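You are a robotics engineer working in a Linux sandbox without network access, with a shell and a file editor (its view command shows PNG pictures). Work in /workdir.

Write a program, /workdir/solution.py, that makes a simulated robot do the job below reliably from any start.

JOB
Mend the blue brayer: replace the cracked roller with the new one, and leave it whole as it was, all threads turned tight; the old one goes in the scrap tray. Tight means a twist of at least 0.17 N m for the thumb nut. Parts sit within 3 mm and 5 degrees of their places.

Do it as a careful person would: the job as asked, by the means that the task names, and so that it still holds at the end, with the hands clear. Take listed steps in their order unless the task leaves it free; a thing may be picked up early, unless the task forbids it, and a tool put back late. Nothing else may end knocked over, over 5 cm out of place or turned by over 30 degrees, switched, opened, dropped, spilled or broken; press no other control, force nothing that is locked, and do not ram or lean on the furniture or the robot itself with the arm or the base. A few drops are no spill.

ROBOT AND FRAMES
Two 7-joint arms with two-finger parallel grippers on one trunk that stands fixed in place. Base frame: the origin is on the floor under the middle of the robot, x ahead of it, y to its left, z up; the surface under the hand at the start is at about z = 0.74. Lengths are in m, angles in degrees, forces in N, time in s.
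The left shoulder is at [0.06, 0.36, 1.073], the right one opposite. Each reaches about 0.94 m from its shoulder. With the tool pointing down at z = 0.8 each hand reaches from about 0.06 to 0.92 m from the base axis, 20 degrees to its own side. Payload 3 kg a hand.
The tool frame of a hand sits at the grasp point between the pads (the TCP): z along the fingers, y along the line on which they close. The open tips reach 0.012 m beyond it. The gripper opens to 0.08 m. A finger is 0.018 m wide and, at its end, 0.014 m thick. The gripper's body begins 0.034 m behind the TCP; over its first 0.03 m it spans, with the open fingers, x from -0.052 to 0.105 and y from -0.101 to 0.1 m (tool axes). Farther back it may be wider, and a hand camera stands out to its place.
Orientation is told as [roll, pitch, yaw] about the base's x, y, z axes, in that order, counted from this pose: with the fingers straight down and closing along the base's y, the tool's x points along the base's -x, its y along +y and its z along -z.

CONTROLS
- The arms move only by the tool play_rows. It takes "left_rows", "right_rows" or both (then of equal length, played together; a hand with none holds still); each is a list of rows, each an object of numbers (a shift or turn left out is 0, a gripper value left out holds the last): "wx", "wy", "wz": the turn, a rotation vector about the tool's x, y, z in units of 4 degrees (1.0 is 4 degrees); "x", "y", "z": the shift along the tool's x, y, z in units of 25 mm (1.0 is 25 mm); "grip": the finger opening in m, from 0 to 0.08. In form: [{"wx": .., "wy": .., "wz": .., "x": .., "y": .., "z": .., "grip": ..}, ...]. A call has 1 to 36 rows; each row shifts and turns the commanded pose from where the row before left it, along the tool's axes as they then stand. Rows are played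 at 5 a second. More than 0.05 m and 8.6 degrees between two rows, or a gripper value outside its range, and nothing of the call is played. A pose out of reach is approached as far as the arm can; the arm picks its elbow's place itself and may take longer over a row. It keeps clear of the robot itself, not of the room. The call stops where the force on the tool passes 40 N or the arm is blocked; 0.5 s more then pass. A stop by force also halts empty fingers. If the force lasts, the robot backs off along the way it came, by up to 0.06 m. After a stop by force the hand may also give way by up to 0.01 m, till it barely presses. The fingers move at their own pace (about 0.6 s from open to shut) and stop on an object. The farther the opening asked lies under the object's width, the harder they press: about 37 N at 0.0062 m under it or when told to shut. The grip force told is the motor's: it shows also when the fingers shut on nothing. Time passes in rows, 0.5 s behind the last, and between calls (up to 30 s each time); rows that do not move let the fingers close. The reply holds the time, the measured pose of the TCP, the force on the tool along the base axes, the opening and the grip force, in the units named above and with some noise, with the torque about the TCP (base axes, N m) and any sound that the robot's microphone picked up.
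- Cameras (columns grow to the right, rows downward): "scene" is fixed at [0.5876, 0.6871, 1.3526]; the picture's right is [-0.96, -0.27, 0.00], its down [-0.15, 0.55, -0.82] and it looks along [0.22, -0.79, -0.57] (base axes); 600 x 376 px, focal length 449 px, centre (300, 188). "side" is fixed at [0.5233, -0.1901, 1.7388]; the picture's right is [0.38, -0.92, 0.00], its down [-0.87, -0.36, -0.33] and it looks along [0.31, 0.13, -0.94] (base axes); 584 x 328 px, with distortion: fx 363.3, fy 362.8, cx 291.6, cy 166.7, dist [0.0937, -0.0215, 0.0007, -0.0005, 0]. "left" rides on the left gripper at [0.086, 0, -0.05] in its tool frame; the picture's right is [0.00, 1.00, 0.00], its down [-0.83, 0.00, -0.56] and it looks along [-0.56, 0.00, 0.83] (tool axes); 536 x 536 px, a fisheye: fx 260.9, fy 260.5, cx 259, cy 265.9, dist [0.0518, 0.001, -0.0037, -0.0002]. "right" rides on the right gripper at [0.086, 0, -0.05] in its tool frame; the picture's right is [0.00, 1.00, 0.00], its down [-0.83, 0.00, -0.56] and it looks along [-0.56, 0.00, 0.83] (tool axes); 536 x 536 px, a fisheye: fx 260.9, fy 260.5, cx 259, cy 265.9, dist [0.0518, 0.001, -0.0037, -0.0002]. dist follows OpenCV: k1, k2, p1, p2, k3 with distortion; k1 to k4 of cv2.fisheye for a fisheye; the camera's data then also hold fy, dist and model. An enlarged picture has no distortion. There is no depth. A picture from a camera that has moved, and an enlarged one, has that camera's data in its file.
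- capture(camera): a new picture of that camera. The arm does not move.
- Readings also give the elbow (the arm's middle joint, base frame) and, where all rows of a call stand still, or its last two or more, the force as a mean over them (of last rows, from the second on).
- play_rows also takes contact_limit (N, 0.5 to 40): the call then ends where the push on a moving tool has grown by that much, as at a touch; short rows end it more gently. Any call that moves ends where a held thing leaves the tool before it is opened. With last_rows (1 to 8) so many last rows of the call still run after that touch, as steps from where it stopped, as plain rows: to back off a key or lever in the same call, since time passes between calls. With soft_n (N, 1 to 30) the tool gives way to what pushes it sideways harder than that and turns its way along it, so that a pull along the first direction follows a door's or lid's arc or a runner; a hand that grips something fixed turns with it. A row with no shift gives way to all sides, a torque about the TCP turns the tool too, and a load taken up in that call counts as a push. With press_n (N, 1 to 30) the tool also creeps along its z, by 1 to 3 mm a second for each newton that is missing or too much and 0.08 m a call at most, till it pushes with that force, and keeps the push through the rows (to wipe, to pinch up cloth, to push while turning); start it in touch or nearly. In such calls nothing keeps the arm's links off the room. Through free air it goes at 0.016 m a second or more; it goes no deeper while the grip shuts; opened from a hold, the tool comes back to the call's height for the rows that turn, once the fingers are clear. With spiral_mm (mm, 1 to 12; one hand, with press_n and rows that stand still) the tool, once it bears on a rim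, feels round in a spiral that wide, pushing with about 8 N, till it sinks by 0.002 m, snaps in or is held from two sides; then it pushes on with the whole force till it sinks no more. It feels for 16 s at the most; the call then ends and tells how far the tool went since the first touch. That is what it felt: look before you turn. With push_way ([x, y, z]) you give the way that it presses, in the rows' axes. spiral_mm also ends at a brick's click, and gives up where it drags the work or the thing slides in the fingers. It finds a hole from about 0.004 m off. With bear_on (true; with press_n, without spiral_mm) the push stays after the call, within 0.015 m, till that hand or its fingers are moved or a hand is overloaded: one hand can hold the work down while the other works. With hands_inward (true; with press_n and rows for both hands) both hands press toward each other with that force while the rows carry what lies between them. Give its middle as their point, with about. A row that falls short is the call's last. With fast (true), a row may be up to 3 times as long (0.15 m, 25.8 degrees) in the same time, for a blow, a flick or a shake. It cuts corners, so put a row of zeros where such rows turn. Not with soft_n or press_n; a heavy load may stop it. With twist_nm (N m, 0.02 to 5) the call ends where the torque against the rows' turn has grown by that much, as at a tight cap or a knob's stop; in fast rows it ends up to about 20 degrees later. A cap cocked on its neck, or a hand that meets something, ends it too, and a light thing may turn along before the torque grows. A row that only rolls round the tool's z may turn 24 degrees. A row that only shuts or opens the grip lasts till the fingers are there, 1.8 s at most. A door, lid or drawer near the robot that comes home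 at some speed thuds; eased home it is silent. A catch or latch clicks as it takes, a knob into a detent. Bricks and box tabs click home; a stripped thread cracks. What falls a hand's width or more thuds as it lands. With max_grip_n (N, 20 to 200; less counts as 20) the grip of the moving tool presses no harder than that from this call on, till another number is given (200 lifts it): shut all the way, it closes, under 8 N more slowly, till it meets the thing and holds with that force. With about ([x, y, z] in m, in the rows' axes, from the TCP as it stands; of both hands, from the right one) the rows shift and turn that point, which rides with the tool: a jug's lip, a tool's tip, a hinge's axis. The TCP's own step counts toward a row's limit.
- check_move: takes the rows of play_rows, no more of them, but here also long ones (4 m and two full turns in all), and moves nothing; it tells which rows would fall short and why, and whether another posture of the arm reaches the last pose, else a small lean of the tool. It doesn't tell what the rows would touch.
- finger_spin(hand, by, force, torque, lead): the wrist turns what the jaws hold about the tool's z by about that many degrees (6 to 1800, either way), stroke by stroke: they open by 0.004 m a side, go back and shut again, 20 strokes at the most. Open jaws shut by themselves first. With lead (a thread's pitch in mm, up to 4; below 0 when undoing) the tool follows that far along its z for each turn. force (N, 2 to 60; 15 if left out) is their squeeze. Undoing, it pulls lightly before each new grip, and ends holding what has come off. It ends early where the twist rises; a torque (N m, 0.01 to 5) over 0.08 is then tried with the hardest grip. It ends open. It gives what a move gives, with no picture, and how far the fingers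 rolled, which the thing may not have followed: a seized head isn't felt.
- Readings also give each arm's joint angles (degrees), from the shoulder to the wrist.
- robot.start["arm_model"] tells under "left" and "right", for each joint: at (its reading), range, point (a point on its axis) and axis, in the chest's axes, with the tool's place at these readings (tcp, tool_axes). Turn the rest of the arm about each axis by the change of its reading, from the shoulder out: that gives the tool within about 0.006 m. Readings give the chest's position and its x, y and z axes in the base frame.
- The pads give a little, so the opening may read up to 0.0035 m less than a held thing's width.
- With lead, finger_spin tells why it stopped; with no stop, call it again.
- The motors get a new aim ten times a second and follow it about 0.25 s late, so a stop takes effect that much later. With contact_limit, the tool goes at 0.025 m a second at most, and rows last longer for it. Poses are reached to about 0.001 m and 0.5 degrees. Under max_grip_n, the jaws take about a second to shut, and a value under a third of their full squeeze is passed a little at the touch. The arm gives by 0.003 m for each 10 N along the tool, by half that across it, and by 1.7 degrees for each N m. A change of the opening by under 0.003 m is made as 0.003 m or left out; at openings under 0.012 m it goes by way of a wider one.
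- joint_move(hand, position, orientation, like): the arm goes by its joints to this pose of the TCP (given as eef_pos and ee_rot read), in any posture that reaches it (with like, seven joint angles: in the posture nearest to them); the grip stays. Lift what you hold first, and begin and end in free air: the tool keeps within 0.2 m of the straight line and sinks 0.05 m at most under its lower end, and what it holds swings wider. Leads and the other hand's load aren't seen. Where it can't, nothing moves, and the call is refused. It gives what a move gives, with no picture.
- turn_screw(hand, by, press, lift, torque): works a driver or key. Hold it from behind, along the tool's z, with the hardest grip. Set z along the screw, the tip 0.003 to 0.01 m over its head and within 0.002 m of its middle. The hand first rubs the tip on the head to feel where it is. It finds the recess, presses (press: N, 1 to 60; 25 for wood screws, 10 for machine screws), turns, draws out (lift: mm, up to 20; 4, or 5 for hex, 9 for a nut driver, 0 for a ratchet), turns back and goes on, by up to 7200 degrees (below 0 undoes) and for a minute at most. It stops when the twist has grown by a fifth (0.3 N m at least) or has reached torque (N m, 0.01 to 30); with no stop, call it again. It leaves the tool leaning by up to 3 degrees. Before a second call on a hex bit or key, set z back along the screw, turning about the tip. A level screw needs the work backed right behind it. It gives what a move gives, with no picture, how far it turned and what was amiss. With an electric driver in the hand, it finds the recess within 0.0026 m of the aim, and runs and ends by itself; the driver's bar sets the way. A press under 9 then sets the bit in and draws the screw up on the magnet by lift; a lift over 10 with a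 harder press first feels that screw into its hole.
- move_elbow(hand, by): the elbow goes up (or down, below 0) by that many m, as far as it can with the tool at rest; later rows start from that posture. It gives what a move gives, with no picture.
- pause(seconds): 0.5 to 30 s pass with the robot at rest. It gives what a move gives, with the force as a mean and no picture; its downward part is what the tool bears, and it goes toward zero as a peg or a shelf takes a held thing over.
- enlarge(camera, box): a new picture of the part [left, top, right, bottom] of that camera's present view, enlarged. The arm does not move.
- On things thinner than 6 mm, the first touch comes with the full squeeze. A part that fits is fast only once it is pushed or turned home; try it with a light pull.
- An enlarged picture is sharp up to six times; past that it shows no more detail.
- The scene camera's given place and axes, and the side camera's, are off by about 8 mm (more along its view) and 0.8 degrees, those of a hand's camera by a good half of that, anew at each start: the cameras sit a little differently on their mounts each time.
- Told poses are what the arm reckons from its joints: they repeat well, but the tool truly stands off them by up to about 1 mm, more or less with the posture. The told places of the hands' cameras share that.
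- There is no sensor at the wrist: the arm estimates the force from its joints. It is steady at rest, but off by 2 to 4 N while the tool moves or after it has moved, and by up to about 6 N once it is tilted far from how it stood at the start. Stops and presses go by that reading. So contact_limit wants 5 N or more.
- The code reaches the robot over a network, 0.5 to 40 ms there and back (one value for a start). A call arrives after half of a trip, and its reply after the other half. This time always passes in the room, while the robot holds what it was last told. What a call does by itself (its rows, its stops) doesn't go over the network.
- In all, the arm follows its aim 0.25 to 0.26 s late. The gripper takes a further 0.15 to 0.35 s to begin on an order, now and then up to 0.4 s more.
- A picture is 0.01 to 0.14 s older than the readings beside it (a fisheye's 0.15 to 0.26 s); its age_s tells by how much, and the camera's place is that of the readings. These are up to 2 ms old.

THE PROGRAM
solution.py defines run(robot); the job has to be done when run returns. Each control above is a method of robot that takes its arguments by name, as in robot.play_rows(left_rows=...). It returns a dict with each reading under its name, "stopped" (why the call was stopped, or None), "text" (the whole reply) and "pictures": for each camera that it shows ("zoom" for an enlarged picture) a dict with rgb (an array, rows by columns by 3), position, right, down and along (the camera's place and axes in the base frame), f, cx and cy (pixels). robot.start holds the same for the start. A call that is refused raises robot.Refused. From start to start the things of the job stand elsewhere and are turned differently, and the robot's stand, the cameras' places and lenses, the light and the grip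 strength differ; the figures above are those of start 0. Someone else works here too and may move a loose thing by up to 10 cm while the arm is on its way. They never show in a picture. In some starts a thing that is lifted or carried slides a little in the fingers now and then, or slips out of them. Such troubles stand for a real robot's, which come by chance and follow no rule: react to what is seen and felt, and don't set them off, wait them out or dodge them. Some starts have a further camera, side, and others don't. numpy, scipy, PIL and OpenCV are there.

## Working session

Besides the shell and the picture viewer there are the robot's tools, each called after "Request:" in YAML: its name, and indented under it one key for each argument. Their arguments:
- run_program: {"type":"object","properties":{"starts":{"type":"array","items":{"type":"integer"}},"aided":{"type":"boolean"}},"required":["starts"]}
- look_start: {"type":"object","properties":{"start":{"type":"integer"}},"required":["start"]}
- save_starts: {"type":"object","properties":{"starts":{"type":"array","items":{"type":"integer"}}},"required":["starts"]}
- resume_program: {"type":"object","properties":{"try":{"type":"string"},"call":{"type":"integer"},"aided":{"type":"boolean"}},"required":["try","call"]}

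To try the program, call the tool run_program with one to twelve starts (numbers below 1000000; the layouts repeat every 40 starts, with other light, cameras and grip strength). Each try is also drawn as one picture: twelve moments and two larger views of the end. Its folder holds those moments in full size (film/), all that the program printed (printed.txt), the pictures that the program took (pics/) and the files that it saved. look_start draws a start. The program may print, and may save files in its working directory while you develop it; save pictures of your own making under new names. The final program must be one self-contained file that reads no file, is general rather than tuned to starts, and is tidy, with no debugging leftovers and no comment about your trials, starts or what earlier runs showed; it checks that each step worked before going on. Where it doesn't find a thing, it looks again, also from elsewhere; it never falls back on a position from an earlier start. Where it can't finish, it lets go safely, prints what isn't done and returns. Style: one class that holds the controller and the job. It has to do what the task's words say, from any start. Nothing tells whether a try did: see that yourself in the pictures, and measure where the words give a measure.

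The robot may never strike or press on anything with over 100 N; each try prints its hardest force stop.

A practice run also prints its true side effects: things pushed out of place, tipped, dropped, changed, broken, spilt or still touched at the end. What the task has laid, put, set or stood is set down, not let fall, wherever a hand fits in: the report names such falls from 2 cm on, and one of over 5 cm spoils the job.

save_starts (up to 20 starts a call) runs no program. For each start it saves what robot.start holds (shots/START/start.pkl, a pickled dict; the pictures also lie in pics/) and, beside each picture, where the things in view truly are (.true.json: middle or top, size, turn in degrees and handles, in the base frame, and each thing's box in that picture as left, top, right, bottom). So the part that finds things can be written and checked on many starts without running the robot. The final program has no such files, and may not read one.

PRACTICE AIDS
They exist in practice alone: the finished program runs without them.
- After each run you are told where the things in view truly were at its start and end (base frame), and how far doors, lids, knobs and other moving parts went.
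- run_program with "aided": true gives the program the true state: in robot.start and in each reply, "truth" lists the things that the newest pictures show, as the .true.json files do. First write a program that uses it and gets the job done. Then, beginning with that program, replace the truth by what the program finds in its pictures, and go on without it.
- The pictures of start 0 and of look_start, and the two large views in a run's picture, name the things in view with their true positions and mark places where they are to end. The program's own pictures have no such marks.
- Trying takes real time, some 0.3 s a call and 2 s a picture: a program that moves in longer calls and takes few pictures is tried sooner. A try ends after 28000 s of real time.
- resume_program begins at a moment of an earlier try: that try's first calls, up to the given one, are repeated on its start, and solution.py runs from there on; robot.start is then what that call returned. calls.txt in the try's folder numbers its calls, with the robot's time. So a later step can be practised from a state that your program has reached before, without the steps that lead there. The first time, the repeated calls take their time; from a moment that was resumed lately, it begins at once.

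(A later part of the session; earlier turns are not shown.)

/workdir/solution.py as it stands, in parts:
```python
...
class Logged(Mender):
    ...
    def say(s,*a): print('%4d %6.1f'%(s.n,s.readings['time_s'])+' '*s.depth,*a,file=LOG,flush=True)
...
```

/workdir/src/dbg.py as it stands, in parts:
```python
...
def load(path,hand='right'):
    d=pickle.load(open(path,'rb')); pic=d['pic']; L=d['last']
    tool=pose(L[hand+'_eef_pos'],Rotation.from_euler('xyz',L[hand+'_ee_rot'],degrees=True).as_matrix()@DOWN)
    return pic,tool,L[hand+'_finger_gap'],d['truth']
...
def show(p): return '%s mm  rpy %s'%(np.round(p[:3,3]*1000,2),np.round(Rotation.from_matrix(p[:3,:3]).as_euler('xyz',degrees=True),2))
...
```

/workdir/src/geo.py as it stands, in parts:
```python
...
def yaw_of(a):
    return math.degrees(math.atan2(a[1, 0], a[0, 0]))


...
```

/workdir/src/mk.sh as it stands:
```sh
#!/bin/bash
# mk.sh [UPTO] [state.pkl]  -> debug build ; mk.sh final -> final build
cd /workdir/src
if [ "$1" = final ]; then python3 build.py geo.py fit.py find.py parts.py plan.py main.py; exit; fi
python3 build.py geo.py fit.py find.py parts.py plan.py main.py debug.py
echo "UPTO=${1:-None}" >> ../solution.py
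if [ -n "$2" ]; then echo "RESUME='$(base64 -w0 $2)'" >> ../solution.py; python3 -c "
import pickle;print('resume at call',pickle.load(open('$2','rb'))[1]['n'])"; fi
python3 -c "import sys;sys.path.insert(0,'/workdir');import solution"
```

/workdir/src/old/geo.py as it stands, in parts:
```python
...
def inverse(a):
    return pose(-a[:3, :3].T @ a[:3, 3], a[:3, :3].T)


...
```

```bash
cd /workdir/runs; ls; grep -n "STEP" 029_start121/log.txt | cut -c1-60; awk '$1>=470' 029_start121/log.txt | cut -c1-260 | head -120
```

```text
003_start0
004_start6
005_start6
006_start6
007_start6
008_start6
009_start6
010_start0
011_start6
012_start6
013_start6
014_start6
015_start6
016_start6
017_start6
018_start6
019_start6
020_start6
021_start6
022_start6
023_start40
023_start43
023_start47
023_start48
023_start53
023_start56
023_start60
023_start73
023_start74
023_start77
023_start78
023_start79
024_start101
024_start80
024_start86
024_start88
024_start92
024_start98
025_start100
025_start111
025_start113
025_start114
025_start117
025_start118
025_start119
025_start83
025_start87
025_start89
025_start93
025_start96
026_start117
026_start120
026_start46
026_start59
027_start0
028_start122
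028_start124
028_start126
028_start131
028_start138
028_start139
028_start157
028_start160
029_start121
029_start123
029_start128
029_start136
029_start145
029_start154
029_start162
029_start197
1:   0    0.0 =========== STEP 0 cpu 0 [4.1, -8.9, 3.6, 131.
19:  51   74.8 =========== STEP 1 cpu 14 [-8.2, 12.8, -4.1, 
35:  82  112.8 =========== STEP 2 cpu 15 [-19.5, 38.6, 30.5,
71: 165  291.2 =========== STEP 3 cpu 28 [-20.9, 13.0, 9.1, 
97: 224  439.4 =========== STEP 4 cpu 31 [-24.5, 40.1, 34.2,
140: 314  571.2 =========== STEP 5 cpu 59 [-15.4, 12.4, 3.3,
171: 387  667.3 =========== STEP 6 cpu 74 [-4.7, 24.5, 21.6,
176: 396  681.0 =========== STEP 7 cpu 74 [-28.9, 42.1, 37.1
238: 516  839.1 =========== STEP 8 cpu 96 [-19.2, 37.9, 30.4
257: 551  876.2 =========== STEP 9 cpu 98 [-19.3, 37.9, 30.4
351:    pickle.dump((i,s.state()),open('state%02d.pkl'%i,'wb
 472  785.9   match brayer 2 True share [0.57, 0.55] step [ 0.  -0.3 -0.   0.  -0.   0.3] err[-0.5  0.  -0. ] yaw 10.3/10.0 tilt 0
 472  785.9  lay -> True
 472  785.9  choose_bench -> [625.1  89.7 740. ][ 0.  -0.  10.3] gaps 0.0505 0.036 F [-3.1, 1.0, -1.8]
 476  794.6  match brayer 1 True share [0.63] step [-1.2 -0.2 -0.  -0.  -0.  -0.3] err[-1.4 -0.3 -0. ] yaw 10.0/10.0 tilt 0
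 480  801.2   ease left [602.7 209.5 766. ][180.  20. 100.] -> 0.0005 gaps 0.0505 0.036 F [-1.7, 1.2, 0.9]
 481  802.9  close_on left [602.7 209.5 766. ][180.  20. 100.] -> True gaps 0.0271 0.036 F [-1.7, 1.0, 0.8]
 481  802.9  take new roller Way(right,[ 753.4 -311.   768.2][-180.     0.2  -89.9])
 485  808.1   match new roller 1 True share [0.78] step [-0. -0.  0. -0. -0.  0.] err[0.4 0.  0.2] yaw 90.1/90.0 tilt 22
 488  810.4    steer miss 3 [-1.  -0.2  0.8 -0.2  0.3  0.2]
 489  813.3    ease right [ 753.4 -311.   768.2][-180.     0.3  -89.9] -> 0.0010 gaps 0.0264 0.0561 F [-2.4, -1.2, -2.0]
 490  815.0   close_on right [ 753.4 -311.   768.2][-180.     0.3  -89.9] -> True gaps 0.0264 0.0429 F [-1.8, -1.7, -1.5]
 490  815.0  take -> True
 490  815.0  insert
 497  824.9   match new roller 3 True share [0.76] step [-0.1  0.5 -0.6  0.1  0.3  0.1] err[0.1 0.9 0.7] yaw 10.3/10.0 tilt 3
 497  824.9   match brayer 3 True share [0.77] step [ 1.1  0.3 -0.  -0.  -0.   0.3] err[-0.5  0.1 -0. ] yaw 10.3/10.0 tilt 0
 506  830.4   match new roller 3 True share [0.75] step [-0.2  0.2 -0.2  0.  -0.1  0. ] err[-0.5  1.   0. ] yaw 10.3/10.0 tilt 3
 506  830.4   match brayer 3 True share [0.78] step [-0.1  0.  -0.  -0.   0.  -0. ] err[-0.6  0.1 -0. ] yaw 10.2/10.0 tilt 0
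 509  833.1   steer miss 3 [ 0.5 -0.1  0.6 -0.3 -0.1 -0.1]
 510  834.3    ! {'contact_limit': 9} stopped in row 4 (left hand): the force on the tool changed by as much as was asked; the commanded pose now lies on the row's line, as far along as the tool got ["stopped in row 4 (left hand): the force on the tool changed
 511  835.6   ease right [633.2  45.1 775.9][ 155.1    0.2 -169.9] -> 0.0013 gaps 0.0251 0.0429 F [-3.6, -0.6, 1.2]
 516  839.1    match brayer 2 True share [0.6, 0.61] step [ 0.2  0.1  0.  -0.  -0.   0.1] err[-0.6  1.2 -0. ] yaw 10.4/10.0 tilt 0
 516  839.1    match new roller 2 True share [0.79] step [-0.9 -0.   0.3  0.  -0.1 -0.1] err[-0.3  0.4  0.3] yaw 10.3/10.0 tilt 0
 516  839.1   seated right new roller -> True gaps 0.0251 0.0558 F [-1.3, -0.5, -1.0]
 516  839.1 =========== STEP 8 cpu 96 [-19.2, 37.9, 30.4, 127.1, 3.9, 13.5, -78.9] [5.3, 46.7, 28.4, 99.5, 7.3, 31.0, 8.3]
 516  839.1 bring keeper plate
 516  839.1  take keeper plate Way(right,[ 635.2 -296.1  760.5][180.    0.  -89.9])
 521  845.4   match keeper plate 2 True share [0.83] step [ 0.1  0.  -0.   0.   0.   0. ] err[-0.7  1.  -0. ] yaw 0.2/0.0 tilt 0
 524  847.7    steer miss 3 [-0.3  0.5 -0.4 -0.   0.1  0.2]
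 525  850.7    ease right [ 635.3 -296.   760.5][180.    0.  -89.8] -> 0.0002 gaps 0.0251 0.0356 F [-2.3, -1.5, -1.3]
 526  851.8   close_on right [ 635.3 -296.   760.5][180.    0.  -89.8] -> True gaps 0.0251 0.0251 F [-2.3, -1.4, -1.3]
 526  851.8  take -> True
 526  851.8  insert
 530  861.5   steer miss 3 [ 1.1  0.   0.2 -0.3  0.3  0.4]
 533  862.5   match keeper plate 2 True share [0.75] step [ 0.2  0.5  0.5 -0.3  0.2 -0.3] err[ 0.1  0.8 -0.5] yaw 9.8/10.0 tilt 1
 533  862.5   match brayer 2 True share [0.59, 0.54] step [-0.1 -0.1  0.  -0.  -0.  -0.4] err[-0.4  1.1 -0. ] yaw 10.0/10.0 tilt 0
 536  865.3   steer miss 3 [ 0.9 -0.2 -0.5 -0.3 -0.4 -0.1]
 542  868.6   match keeper plate 2 True share [0.75] step [-0.4 -0.1 -0.2 -0.  -0.  -0. ] err[-0.8  0.9  0.4] yaw 10.2/10.0 tilt 0
 542  868.6   match brayer 2 True share [0.68] step [-0.2 -0.2  0.  -0.  -0.   0. ] err[-0.6  0.9 -0. ] yaw 10.0/10.0 tilt 0
 546  872.7   ease right [625.7  85.1 795.1][-179.8    0.3  -79.6] -> 0.0015 gaps 0.0251 0.0251 F [-2.1, 0.1, 2.2]
 551  876.2    match brayer 2 True share [0.63] step [ 0.3 -0.2  0.  -0.   0.  -0.2] err[-0.1  0.8  0. ] yaw 9.9/10.0 tilt 0
 551  876.2    match keeper plate 2 True share [0.83] step [-0.1 -0.5 -0.2 -0.3  0.   0.4] err[ 0.   0.4 -0.1] yaw 10.3/10.0 tilt 0
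 551  876.2   seated right keeper plate -> True gaps 0.0251 0.0363 F [-3.5, 1.0, -1.2]
 551  876.2 =========== STEP 9 cpu 98 [-19.3, 37.9, 30.4, 127.1, 3.8, 13.5, -78.9] [15.8, 50.6, 28.9, 83.3, -27.6, 52.9, -48.0]
 551  876.2 bring near thumb nut
 551  876.2  take near thumb nut Way(right,[574.7 -92.1 761.5][ 180.   -0. -150.])
 554  880.3   match near thumb nut 1 True share [0.71] step [-0.2 -0.3 -0.  -0.   0.   0. ] err[ 0.6  0.6 -0. ] yaw 0.0/-68.0 tilt 0
 558  885.6    ease right [574.6 -92.4 761.5][ 180.   -0. -150.] -> 0.0003 gaps 0.0251 0.0363 F [-3.2, 0.5, 0.4]
 559  886.7   close_on right [574.6 -92.4 761.5][ 180.   -0. -150.] -> True gaps 0.0251 0.0238 F [-3.4, 0.7, 0.3]
 559  886.7  take -> True
 559  886.7  insert
 560  888.8   INJECTED slip 5 17 [574.9 -12.8 763.7][-0.2  0.3 62.2]
 562  890.6   retrieve
 564  893.1    find near thumb nut
 581  922.8     spot right near thumb nut True [573.9 -36.2 752.5][-0.1 -0.1 -0. ] err[-0.1  3.8 -3.5] yaw -0.0/-48.0 tilt 0 cpu 12.5 [0.7, 0.69, 0.45, 0.43, 0.38, 0.38, 0.36, 0.35]
 581  922.8   retrieve -> False
 581  922.8  insert -> False
 581  922.8  choose_bench -> [625.1  89.5 740. ][-0.  -0.   9.9] gaps 0.0498 0.036 F [-3.9, -1.0, -0.2]
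 585  932.0  match brayer 1 True share [0.54, 0.55] step [-1.3 -0.7 -0.   0.  -0.  -0.3] err[-1.  0.  0.] yaw 9.6/10.0 tilt 0
 587  937.3   ease left [603.7 208.9 766. ][180.   20.   99.6] -> 0.0008 gaps 0.0498 0.036 F [-2.6, -1.5, 1.3]
 588  938.9  close_on left [603.7 208.9 766. ][180.   20.   99.6] -> True gaps 0.0264 0.036 F [-2.3, -1.9, 1.6]
 588  938.9  take near thumb nut Way(right,[573.9 -36.2 774. ][-179.9   -0.1 -120. ])
 591  943.4   match near thumb nut 1 True share [0.75] step [ 0.7 -1.9  2.4  0.5  0.1  0. ] err[ 0.6  1.8 -1.1] yaw -0.0/-48.0 tilt 0
 594  945.7    steer miss 3 [-0.7  0.   0.4  0.   0.1  0.1]
 595  948.7    ease right [574.6 -38.2 776.4][ 179.8    0.3 -120. ] -> 0.0002 gaps 0.0264 0.036 F [-2.4, 0.8, -1.2]
 596  949.8   close_on right [574.6 -38.2 776.4][ 179.8    0.3 -120. ] -> True gaps 0.0264 0.0238 F [-2.3, 0.8, -1.3]
 596  949.8  take -> True
 596  949.8  insert
 600  955.1   steer miss 3 [-0.  -0.5 -0.4  0.3 -0.  -0.2]
 602  956.1   match near thumb nut 1 True share [0.69] step [ 0.4  0.2  0.6 -0.   0.3  0. ] err[-0.2  1.8 -0.1] yaw 99.8/-8.0 tilt 1
 602  956.1   match brayer 1 True share [0.66] step [ 1.2 -0.4 -0.   0.  -0.  -0.2] err[ 0.4 -0.2  0. ] yaw 9.4/10.0 tilt 0
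 606  959.2   steer miss 3 [ 0.6 -0.1 -0.6  0.1  0.2 -0.2]
 608  960.2   match near thumb nut 1 True share [0.72] step [ 0.2 -0.3  0.  -0.  -0.  -0. ] err[-0.5  1.9 -0.7] yaw 99.6/-8.0 tilt 0
 608  960.2   match brayer 1 True share [0.71] step [ 0.1  0.6 -0.  -0.   0.  -0.2] err[ 0.5  0.4 -0. ] yaw 9.2/10.0 tilt 0
 610  974.0   ! {'press_n': 5, 'spiral_mm': 3.0} stopped in row 2 (right hand): it sank and bears again, or is held from two sides; the commanded pose is now the measured one ['the right tool went since the first touch: [-0.0032, -0.0025, -0.0002]', 'stopped i
 610  974.0   screw_down near thumb nut
 614  979.2     match brayer 1 True share [0.66] step [-3.8 -2.5 -0.   0.   0.  -0.6] err[-0.4  1.4 -0. ] yaw 8.6/8.0 tilt 0
 614  979.2     match near thumb nut 1 True share [0.74] step [ 0.1 -0.2  0.6  0.   0.  -0. ] err[-0.4  1.5 -0.1] yaw 98.6/-90.0 tilt 0
 614  979.2    nut_rise near thumb nut -> 0.0059 gaps 0.0231 0.0314 F [-1.2, 0.4, 1.7]
 618  989.3     ! {'twist_nm': 0.25} stopped in row 4 (left hand): the held thing left the tool; the commanded pose is now the measured one ['stopped in row 4 (left hand): the held thing left the tool; the commanded pose is now the measured one'] F [-4.0, -0.4
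 626 1010.5    turn_down near thumb nut 24 -> False gaps 0.0 0.0234 F [-4.8, -3.5, 3.1]
 629 1014.1     match brayer 1 True share [0.51, 0.73] step [-1.1 -1.6 -0.   0.  -0.  -2.9] err[-1.2  0.9 -0. ] yaw 5.8/5.0 tilt 0
 629 1014.1     match near thumb nut 1 True share [0.73] step [ 0.2 -0.3 -1.8  0.   0.   0. ] err[-0.4  0.3  0.1] yaw 95.8/-32.0 tilt 0
 629 1014.1    nut_rise near thumb nut -> 0.0041 gaps 0.0 0.0323 F [-2.9, 0.1, 0.5]
 641 1045.0    turn_down near thumb nut 24 -> False gaps 0.0 0.0234 F [1.3, -2.0, 0.2]
 644 1048.3     match brayer 1 True share [0.67] step [-1.2 -1.9 -0.   0.   0.  -0.6] err[-1.7 -0.1 -0. ] yaw 5.2/5.0 tilt 0
 644 1048.3     match near thumb nut 1 True share [0.75] step [ 0.3 -0.9 -1.6  0.   0.   0. ] err[ 0.2 -0.1  0.5] yaw 95.2/-35.0 tilt 0
 644 1048.3    nut_rise near thumb nut -> 0.0025 gaps 0.0 0.0314 F [-0.9, 0.1, -0.2]
 656 1098.7    turn_down near thumb nut 8 -> False gaps 0.0 0.0234 F [-1.9, -0.2, 0.4]
 659 1101.9     match brayer 1 False share [0.13, 0.16] step [-0. -0.  0.  0. -0.  0.] err[-12.7  21.9  -0. ] yaw 5.2/-17.0 tilt 0
 659 1101.9     match near thumb nut 1 True share [0.35, 0.75] step [ 0.5  1.8 -2.4 -0.   0.   0. ] err[-0.6  0.9  0.1] yaw 95.2/-36.0 tilt 0
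 659 1101.9    nut_rise near thumb nut -> 0.0001 gaps 0.0 0.0314 F [-1.3, -1.1, -0.6]
 661 1108.7     ! {'twist_nm': 0.25} None ['heard: thud, thud'] F [-4.0, -0.4, -0.2] [0.1, -1.7, -3.1] T [0.22, -0.22, 0.21]
 663 1115.7     ! {'twist_nm': 0.25} None ['heard: thud'] F [-1.3, -0.7, -1.8] [-1.1, -2.1, -1.9] T [0.0, -0.14, 0.19]
 669 1139.3     ! {'twist_nm': 0.25} stopped in row 12 (right hand): the torque grew by the amount asked; the commanded pose is now the measured one ['stopped in row 12 (right hand): the torque grew by the amount asked; the commanded pose is now the measured o
 671 1146.8    turn_down near thumb nut 8 -> False gaps 0.0 0.0 F [-3.9, 1.6, 1.2]
 674 1150.2     match brayer 1 False share [0.02, 0.02] step [-0. -0.  0.  0. -0.  0.] err[213.3 173.9 735. ] yaw 5.2/-125.0 tilt 179
 674 1150.2     match near thumb nut 1 False share [0.03, 0.05] step [ 0. -0.  0.  0.  0.  0.] err[ 30.3  96.6 781.1] yaw 95.2/172.0 tilt 180
 677 1153.1     match brayer 1 False share [0.02, 0.02] step [-0. -0.  0.  0. -0.  0.] err[213.3 173.9 735. ] yaw 5.2/-125.0 tilt 179
 677 1153.1     match near thumb nut 1 False share [0.03, 0.05] step [ 0. -0.  0.  0.  0.  0.] err[ 30.3  96.6 781.1] yaw 95.2/172.0 tilt 180
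 680 1156.2     match brayer 1 False share [0.06, 0.08] step [-0. -0.  0.  0. -0.  0.] err[213.3 173.9 735. ] yaw 5.2/-125.0 tilt 179
 680 1156.2     match near thumb nut 1 False share [0.11, 0.22] step [ 0. -0.  0.  0.  0.  0.] err[ 30.3  96.6 781.1] yaw 95.2/172.0 tilt 180
 681 1157.9     find near thumb nut
 684 1163.0      spot right near thumb nut False -  cpu 0.4 []
 687 1167.0      spot right near thumb nut False -  cpu 0.4 []
 690 1171.5      spot right near thumb nut False -  cpu 0.4 []
 693 1175.7      spot right near thumb nut False -  cpu 0.4 []
 696 1180.1      spot right near thumb nut False -  cpu 0.5 []
 696 1180.1      find near thumb nut
 700 1189.8       joint_move left [-29.4, 13.4, 17.8, 120.8, -5.4, 46.6, -8.2]
 701 1191.0          -> None [-12.0, 12.8, -0.2, 121.0, 0.2, 46.3, -12.3] [0.6197, 0.4799, 0.9497]
 714 1210.1       spot right near thumb nut False -  cpu 12.0 [0.4, 0.37, 0.35, 0.32, 0.3, 0.3, 0.3, 0.29]
 728 1233.9       spot left near thumb nut False -  cpu 11.8 [0.49, 0.43, 0.43, 0.42, 0.42, 0.41, 0.4, 0.37]
 742 1256.0       spot right near thumb nut False -  cpu 11.5 [0.34, 0.33, 0.33, 0.33, 0.31, 0.31, 0.3, 0.29]
 756 1278.4       spot left near thumb nut False -  cpu 12.3 [0.43, 0.38, 0.37, 0.37, 0.37, 0.36, 0.36, 0.34]
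 770 1301.9       spot right near thumb nut False -  cpu 11.6 [0.55, 0.54, 0.47, 0.44, 0.44, 0.43, 0.42, 0.41]
 784 1326.0       spot left near thumb nut False -  cpu 11.0 [0.43, 0.39, 0.37, 0.32, 0.32, 0.3, 0.28, 0.28]
 798 1351.1       spot right near thumb nut False -  cpu 13.5 [0.47, 0.45, 0.44, 0.41, 0.4, 0.38, 0.36, 0.34]
 812 1375.0       spot left near thumb nut True [627.3 357.7 771.4][-166.5   68.3   17.5] err[ 79.9 376.3 760.5] yaw 17.5/172.0 tilt 180 cpu 12.6 [0.7, 0.46, 0.44, 0.44, 0.43, 0.4, 0.39, 0.38]
 812 1375.0    nut_rise near thumb nut -> None gaps 0.0498 0.032 F [-2.4, 0.8, 0.1]
 812 1375.0  choose_bench -> [620.1  82.1 740. ][-0.  -0.   5.2] gaps 0.0498 0.032 F [-2.4, 0.8, 0.1]
```

```bash
cd /workdir/runs; for d in 028_start160 028_start139 028_start126 028_start138 028_start124; do echo "## $d"; grep -E "gaps|STEP" $d/log.txt | awk '{ if ($0 ~ /STEP/) printf "\n S%s:", $5; else { for(i=1;i<=NF;i++) if ($i=="gaps") { if ($(i+1)!=last) printf " %s(%s %s)", $(i+1), $3, $1; last=$(i+1) } } }'; echo; done
```

```text
## 028_start160

 S0:
 S1: 0.08(choose_bench 49) 0.0499(ease 117) 0.0271(close_on 118)
 S2: 0.0269(ease 126) 0.0267(nut_rise 135) 0.0262(nut_rise 156)
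 S3: 0.026(ease 180) 0.0253(nut_rise 210)
 S4:
 S5: 0.0504(choose_bench 250) 0.0564(ease 281) 0.0428(close_on 282) 0.043(ease 295)
 S6: 0.0559(choose_bench 299) 0.0499(ease 307) 0.0274(close_on 308)
 S7:
 S8:
 S9:
 S10:
 S11:
 S12: 0.0504(ease 552)
## 028_start139

 S0:
 S1: 0.08(choose_bench 49) 0.0499(ease 79) 0.0272(close_on 80)
 S2: 0.0269(nut_rise 96) 0.0262(nut_rise 117)
 S3: 0.0256(nut_rise 170)
 S4:
 S5: 0.0496(choose_bench 208) 0.0557(ease 237) 0.0429(close_on 238)
 S6: 0.056(choose_bench 255) 0.0499(ease 263) 0.0275(close_on 264)
 S7: 0.0269(ease 274)
 S8:
 S9: 0.0266(nut_rise 363) 0.0262(turn_down 375) 0.0259(turn_down 390) 0.0256(turn_down 405) 0.0253(nut_rise 408) 0.025(turn_down 412)
 S10: 0.0237(nut_rise 444) 0.0234(turn_down 456) 0.0(turn_down 463)
 S11:
 S12: 0.0499(ease 517)
## 028_start126

 S0:
 S1: 0.08(choose_bench 50) 0.0357(ease 59) 0.0252(close_on 60) 0.0363(choose_bench 73) 0.0504(ease 81) 0.0273(close_on 82)
 S2: 0.0271(nut_rise 100) 0.0265(nut_rise 121)
 S3: 0.0267(ease 144) 0.0262(nut_rise 153) 0.0256(nut_rise 174)
 S4: 0.0254(ease 195)
 S5: 0.0504(choose_bench 212) 0.0565(ease 244) 0.0428(close_on 245)
 S6: 0.0559(choose_bench 263) 0.05(ease 271) 0.0271(close_on 272)
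 S7: 0.0269(ease 285) 0.0267(ease 308)
 S8:
 S9: 0.0262(nut_rise 374) 0.0256(turn_down 386) 0.025(turn_down 401) 0.0241(turn_down 416) 0.0235(turn_down 423)
 S10: 0.0(nut_rise 455)
 S11:
 S12: 0.0361(ease 517) 0.0252(close_on 518)
## 028_start138

 S0:
 S1: 0.0801(choose_bench 49) 0.05(ease 122) 0.0276(close_on 123)
 S2: 0.0273(ease 132)
 S3:
 S4:
 S5: 0.0504(choose_bench 254) 0.0563(ease 284) 0.043(close_on 285)
 S6: 0.056(choose_bench 303) 0.05(ease 311) 0.0273(close_on 312)
 S7: 0.0269(ease 319)
 S8:
 S9: 0.0262(nut_rise 405) 0.0255(turn_down 417) 0.0252(turn_down 432) 0.0245(turn_down 447)
 S10: 0.0241(ease 466) 0.0238(nut_rise 489) 0.0231(turn_down 501) 0.0(turn_down 516)
 S11:
 S12: 0.0504(ease 554)
## 028_start124

 S0:
 S1: 0.0799(choose_bench 49) 0.05(ease 81) 0.0275(close_on 82)
 S2: 0.0272(nut_rise 99) 0.0269(nut_rise 120) 0.0265(ease 131)
 S3: 0.0262(nut_rise 152) 0.0252(nut_rise 173)
 S4: 0.0248(ease 195) 0.0245(ease 204)
 S5: 0.0503(choose_bench 212) 0.0564(ease 242) 0.0428(close_on 243)
 S6: 0.0558(choose_bench 261) 0.0496(ease 269) 0.0275(close_on 270)
 S7: 0.0272(ease 301)
 S8:
 S9:
 S10: 0.0275(nut_rise 488) 0.0272(nut_rise 510)
 S11:
 S12: 0.0503(ease 522)
```

```bash
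cd /workdir/runs; ls 029_start121/film 029_start121/pics | head -30; ls 029_start121/pics | wc -l; cat 029_start121/calls.txt | sed -n '585,622p' | cut -c1-200
```

```text
029_start121/film:
00_0s.png
01_46s.png
02_85s.png
03_140s.png
04_203s.png
05_323s.png
06_457s.png
07_664s.png
08_781s.png
09_974s.png
10_1143s.png
11_1391s.png

029_start121/pics:
000_left.json
000_left.png
000_right.json
000_right.png
000_scene.json
000_scene.png
000_side.json
000_side.png
005_right.json
005_right.png
009_right.json
009_right.png
011_zoom.json
011_zoom.png
017_left.json
436
585 932.0 s enlarge
586 934.3 s play_rows
587 937.3 s play_rows
588 938.9 s play_rows
589 942.4 s play_rows
590 943.4 s pause
591 943.4 s enlarge
592 944.3 s play_rows
593 945.0 s play_rows
594 945.7 s play_rows
595 948.7 s play_rows
596 949.8 s play_rows
597 952.9 s play_rows
598 953.6 s play_rows
599 954.4 s play_rows
600 955.1 s play_rows
601 956.1 s pause
602 956.1 s enlarge
603 957.0 s play_rows
604 957.7 s play_rows
605 958.5 s play_rows
606 959.2 s play_rows
607 960.2 s pause
608 960.2 s enlarge
609 961.1 s play_rows
610 974.0 s play_rows
611 975.9 s play_rows
612 978.2 s play_rows
613 979.2 s pause
614 979.3 s enlarge
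615 982.2 s play_rows
616 983.7 s play_rows
617 988.0 s play_rows
618 989.3 s play_rows
619 992.5 s play_rows
620 994.2 s play_rows
621 997.7 s play_rows
622 999.4 s play_rows
```

```bash
cd /workdir/src; cat > t22.py <<'E'
import sys,glob,pickle
from dbg import *
np.set_printoptions(suppress=True,precision=1,linewidth=200)
for run in sys.argv[1:]:
    print('##',run)
    for f in sorted(glob.glob(f'/workdir/runs/{run}/v*_brayer_match.pkl')):
        d=pickle.load(open(f,'rb')); v=d['views'][0]
        L=v['fingers'][0]; rel=inverse(d['place'])@L[1]
        gap=2*(L[0][3].mid[1]+L[0][3].half[1])
        if abs(rel[0,3])<.02 and rel[2,3]<.04: print(f.split('/')[-1][:9],'L',np.round(L[1][:3,3]*1000,1),'rel',show(rel),'gap %.3f'%gap,'B',np.round(d['place'][:2,3]*1000,1),round(yaw_of(d['place']),1))
E
python3 t22.py 028_start139 028_start138 | cut -c1-150
```

```text
## 028_start139
v016_84_b L [604.3 114.7 766.4] rel [  0.8 122.5  26.4] mm  rpy [-180.    19.9   89.2] gap -0.027 B [645.2  -0.8] 19.9
v017_90_b L [604.3 114.7 766.4] rel [  0.6 122.9  26.4] mm  rpy [-180.    19.9   89.3] gap -0.027 B [645.4  -1.1] 19.8
v019_96_b L [604.3 114.3 767.1] rel [  0.8 123.1  27.1] mm  rpy [-179.9   20.    89.2] gap -0.027 B [645.6  -1.6] 20.0
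v021_117_ L [604.6 114.5 768.7] rel [  0.3 124.3  28.7] mm  rpy [-180.    20.    89.5] gap -0.026 B [646.2  -2.6] 19.7
v025_136_ L [604.8 114.8 768.7] rel [  0.8 124.6  28.7] mm  rpy [-180.    20.    89.3] gap -0.026 B [646.5  -2.6] 19.9
v026_143_ L [604.8 115.  768.7] rel [  0.7 124.3  28.7] mm  rpy [-180.    19.9   89.5] gap -0.026 B [646.2  -2.3] 19.8
v028_149_ L [604.6 114.9 768.8] rel [  1.8 124.9  28.8] mm  rpy [179.9  19.9  89.4] gap -0.026 B [644.5  -3.4] 19.5
v030_170_ L [604.7 115.2 769.5] rel [  1.2 125.5  29.5] mm  rpy [179.9  19.9  90. ] gap -0.026 B [644.6  -3.8] 19.0
v034_187_ L [604.8 115.5 769.6] rel [  0.8 125.   29.6] mm  rpy [179.9  19.9  90.3] gap -0.026 B [644.4  -3. ] 18.8
v048_282_ L [604.4 113.1 767.1] rel [  0.9 122.7  27.1] mm  rpy [179.9  20.   89.5] gap -0.027 B [643.6  -3.1] 19.1
v050_292_ L [604.4 113.1 767.1] rel [  0.9 122.9  27.1] mm  rpy [179.9  20.   89.7] gap -0.027 B [643.5  -3.4] 18.9
v051_298_ L [604.4 113.  767.2] rel [  0.8 122.4  27.2] mm  rpy [179.9  20.   89.7] gap -0.027 B [643.4  -3.1] 18.9
v055_315_ L [604.4 113.1 767.3] rel [  0.3 122.7  27.3] mm  rpy [179.9  20.   89.5] gap -0.027 B [644.3  -3. ] 19.1
v057_324_ L [604.4 113.1 767.3] rel [  0.1 122.7  27.3] mm  rpy [179.9  20.   89.5] gap -0.027 B [644.4  -2.9] 19.1
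v058_333_ L [604.4 113.1 767.3] rel [ -0.1 122.7  27.3] mm  rpy [179.9  20.   89.6] gap -0.027 B [644.4  -2.9] 19.0
v062_347_ L [604.4 113.1 767.4] rel [  0.8 122.3  27.4] mm  rpy [179.9  20.   89.2] gap -0.027 B [644.2  -2.6] 19.4
v064_355_ L [604.4 113.1 767.4] rel [  0.8 122.5  27.4] mm  rpy [179.9  20.   89.3] gap -0.027 B [644.2  -2.7] 19.3
v065_363_ L [604.5 113.2 767.7] rel [  0.7 122.4  27.7] mm  rpy [179.9  20.   89.3] gap -0.027 B [644.3  -2.5] 19.3
v067_378_ L [604.7 113.4 768.7] rel [ -0.2 122.9  28.7] mm  rpy [179.9  20.   89.3] gap -0.026 B [646.   -2.4] 19.5
v069_393_ L [604.7 112.8 769.6] rel [ -0.5 122.9  29.6] mm  rpy [179.9  20.   89.1] gap -0.026 B [646.5  -2.8] 19.6
v071_408_ L [605.1 113.  770.3] rel [ -0.4 122.7  30.3] mm  rpy [179.9  20.   89.1] gap -0.025 B [647.2  -2.2] 19.9
v073_415_ L [605.9 113.7 771.1] rel [  0.3 122.9  31.1] mm  rpy [179.8  20.   89.3] gap -0.025 B [647.1  -2.1] 19.7
v077_429_ L [606.  113.8 771.4] rel [  1.  124.6  31.4] mm  rpy [179.8  20.   89. ] gap -0.025 B [647.5  -3.6] 19.9
v079_436_ L [606.  113.8 771.4] rel [  1.1 124.6  31.4] mm  rpy [179.8  20.   88.9] gap -0.025 B [647.6  -3.7] 20.0
v080_444_ L [607.  113.6 773.9] rel [  1.4 124.6  33.9] mm  rpy [179.8  20.   89.1] gap -0.024 B [647.7  -4.2] 19.7
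v082_459_ L [607.3 113.7 774.7] rel [  0.9 124.8  34.7] mm  rpy [179.7  20.1  89.3] gap -0.023 B [648.2  -4.2] 19.5
## 028_start138
v023_128_ L [702.  -39.7 765.9] rel [ -0.9 120.3  25.9] mm  rpy [-180.    20.4   90.2] gap -0.028 B [ 703. -160.] 0.0
v024_135_ L [702.  -39.6 765.9] rel [ -0.9 120.6  25.9] mm  rpy [-180.    20.3   90.2] gap -0.027 B [ 702.8 -160.2] -0.1
v026_141_ L [702.  -39.6 765.8] rel [ -0.7 120.   25.8] mm  rpy [179.9  20.3  90.2] gap -0.027 B [ 702.3 -159.6] -0.2
v028_162_ L [701.7 -39.9 765.6] rel [ -0.9 120.1  25.6] mm  rpy [179.8  20.3  90.3] gap -0.027 B [ 702.2 -160. ] -0.2
v032_180_ L [701.8 -39.9 765.7] rel [ -0.4 119.1  25.7] mm  rpy [179.8  20.4  89.9] gap -0.027 B [ 702.7 -159. ] 0.2
v033_187_ L [701.7 -40.  765.8] rel [ -1.  119.   25.8] mm  rpy [179.9  20.3  89.9] gap -0.027 B [ 703.1 -159. ] 0.2
v035_193_ L [701.7 -39.5 765.7] rel [ -1.1 119.4  25.7] mm  rpy [179.9  20.3  90.2] gap -0.027 B [ 703.4 -158.9] 0.3
v037_214_ L [701.7 -39.7 765.6] rel [ -1.2 119.6  25.6] mm  rpy [179.7  20.3  90. ] gap -0.027 B [ 703.6 -159.3] 0.3
v041_233_ L [701.7 -39.7 765.5] rel [ -1.1 119.8  25.5] mm  rpy [179.6  20.3  89.9] gap -0.027 B [ 703.4 -159.5] 0.3
v054_328_ L [701.2 -37.4 766.6] rel [ -0.5 122.1  26.6] mm  rpy [180.   19.8  89.8] gap -0.027 B [ 702.6 -159.4] 0.4
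v056_337_ L [701.2 -37.4 766.6] rel [ -0.7 121.8  26.6] mm  rpy [180.   19.7  89.8] gap -0.027 B [ 702.8 -159.1] 0.4
v057_344_ L [701.2 -37.4 766.9] rel [ -1.1 121.5  26.9] mm  rpy [-180.    19.7   90. ] gap -0.027 B [ 702.7 -158.9] 0.2
v061_361_ L [701.2 -37.3 767.3] rel [ -0.8 122.2  27.3] mm  rpy [180.   19.7  90.1] gap -0.027 B [ 702.2 -159.5] 0.1
v063_370_ L [701.2 -37.3 767.3] rel [ -1.  122.   27.3] mm  rpy [-180.    19.7   90.1] gap -0.027 B [ 702.4 -159.3] 0.1
v064_379_ L [701.2 -37.3 767.3] rel [ -1.3 122.1  27.3] mm  rpy [-180.    19.8   90.2] gap -0.027 B [ 702.5 -159.4] 0.0
v068_390_ L [700.8 -37.3 767.5] rel [ -1.4 122.4  27.5] mm  rpy [180.   19.7  90.2] gap -0.027 B [ 702.2 -159.7] -0.0
v070_397_ L [700.8 -37.3 767.5] rel [ -1.3 122.4  27.5] mm  rpy [180.   19.7  90.3] gap -0.027 B [ 702.  -159.7] -0.1
v071_405_ L [701.2 -37.5 768.6] rel [ -0.7 122.4  28.6] mm  rpy [179.9  19.7  90.5] gap -0.026 B [ 701.1 -159.9] -0.4
v073_420_ L [700.6 -37.6 770.2] rel [ -1.  122.2  30.2] mm  rpy [179.9  19.8  90.4] gap -0.026 B [ 700.3 -159.8] -0.6
v075_435_ L [700.8 -36.8 770.8] rel [ -0.3 122.8  30.8] mm  rpy [179.9  19.8  90.5] gap -0.025 B [ 699.6 -159.6] -0.7
v077_450_ L [700.6 -37.  771.8] rel [  0.1 122.6  31.8] mm  rpy [179.9  19.8  90.6] gap -0.024 B [ 698.6 -159.6] -0.9
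v079_457_ L [700.8 -37.2 772.6] rel [  0.2 122.4  32.6] mm  rpy [179.9  19.8  90.5] gap -0.024 B [ 698.1 -159.6] -1.2
v083_473_ L [700.9 -37.1 773. ] rel [ -0.9 123.2  33. ] mm  rpy [179.9  19.8  90.8] gap -0.024 B [ 698.5 -160.3] -1.5
v085_481_ L [700.9 -37.  773. ] rel [ -1.2 122.7  33. ] mm  rpy [179.9  19.8  91. ] gap -0.024 B [ 698.5 -159.7] -1.7
v086_489_ L [701.4 -37.3 774.1] rel [ -1.7 122.4  34.1] mm  rpy [179.8  19.8  90.8] gap -0.024 B [ 700.2 -159.7] -1.4
v088_504_ L [701.4 -37.1 775. ] rel [ -0.9 122.9  35. ] mm  rpy [179.8  19.9  90.7] gap -0.023 B [ 699.4 -160. ] -1.4
```

```bash
cd /workdir/src; cp main.py old/main_029.py; ./mk.sh 10 ../runs/028_start139/state09.pkl; cat >> ../solution.py <<'E'
_c=Logged.call
def c2(s,control,**a):
    rep=_c(s,control,**a)
    if control=='play_rows': s.say('   L',np.round(np.array(rep['left_eef_pos'])*1000,1),'F',rep['left_contact_force'],'T',rep['left_ft_torque'],'gap',rep['left_finger_gap'],rep['left_gripper_force'],'| Rz',rep['right_eef_pos'][2],'F',rep['right_contact_force'],len(a['right_rows']),[k for k in a if k!='right_rows'])
    return rep
Logged.call=c2
E
```

```text
resume at call 333
```

Request:
resume_program:
  try: "028_start139"
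  call: 333
  aided: true

```text
start 139: the program ran to its end; ended at 725 s after 85 calls; force stops 0; side effects: br frame is still touched; picture: runs/030_start139/film.png
truly, at the start (base frame, m): brayer frame middle [0.668, 0.035, 0.766], turned -34.0 degrees; new roller middle [0.797, -0.243, 0.77], turned -32.0 degrees; keeper plate middle [0.632, -0.019, 0.786], turned -34.0 degrees; thumb nut middle [0.603, 0.028, 0.789], turned -34.0 degrees; thumb nut middle [0.686, -0.028, 0.789], turned -34.0 degrees; cracked roller middle [0.622, -0.035, 0.77], turned -34.0 degrees; scrap top [0.71, 0.3, 0.744], turned -87.0 degrees; scrap tray middle [0.71, 0.3, 0.755], turned -87.0 degrees; roller cradle middle [0.776, -0.277, 0.758], turned -32.0 degrees
truly, at the end (base frame, m): brayer frame middle [0.632, 0.038, 0.766], turned 19.0 degrees; new roller middle [0.659, -0.042, 0.771], turned 18.0 degrees; keeper plate middle [0.653, -0.023, 0.786], turned 18.0 degrees; thumb nut middle [0.598, -0.018, 0.789], turned 8.0 degrees; thumb nut middle [0.634, -0.185, 0.748], turned -48.0 degrees; cracked roller middle [0.71, 0.3, 0.766], turned -177.0 degrees; scrap top [0.71, 0.3, 0.744], turned -87.0 degrees; scrap tray middle [0.71, 0.3, 0.755], turned -87.0 degrees; roller cradle middle [0.776, -0.278, 0.758], turned -32.0 degrees; leaflet middle [1.032, 0.119, 0.873], turned -92.0 degrees
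done
```

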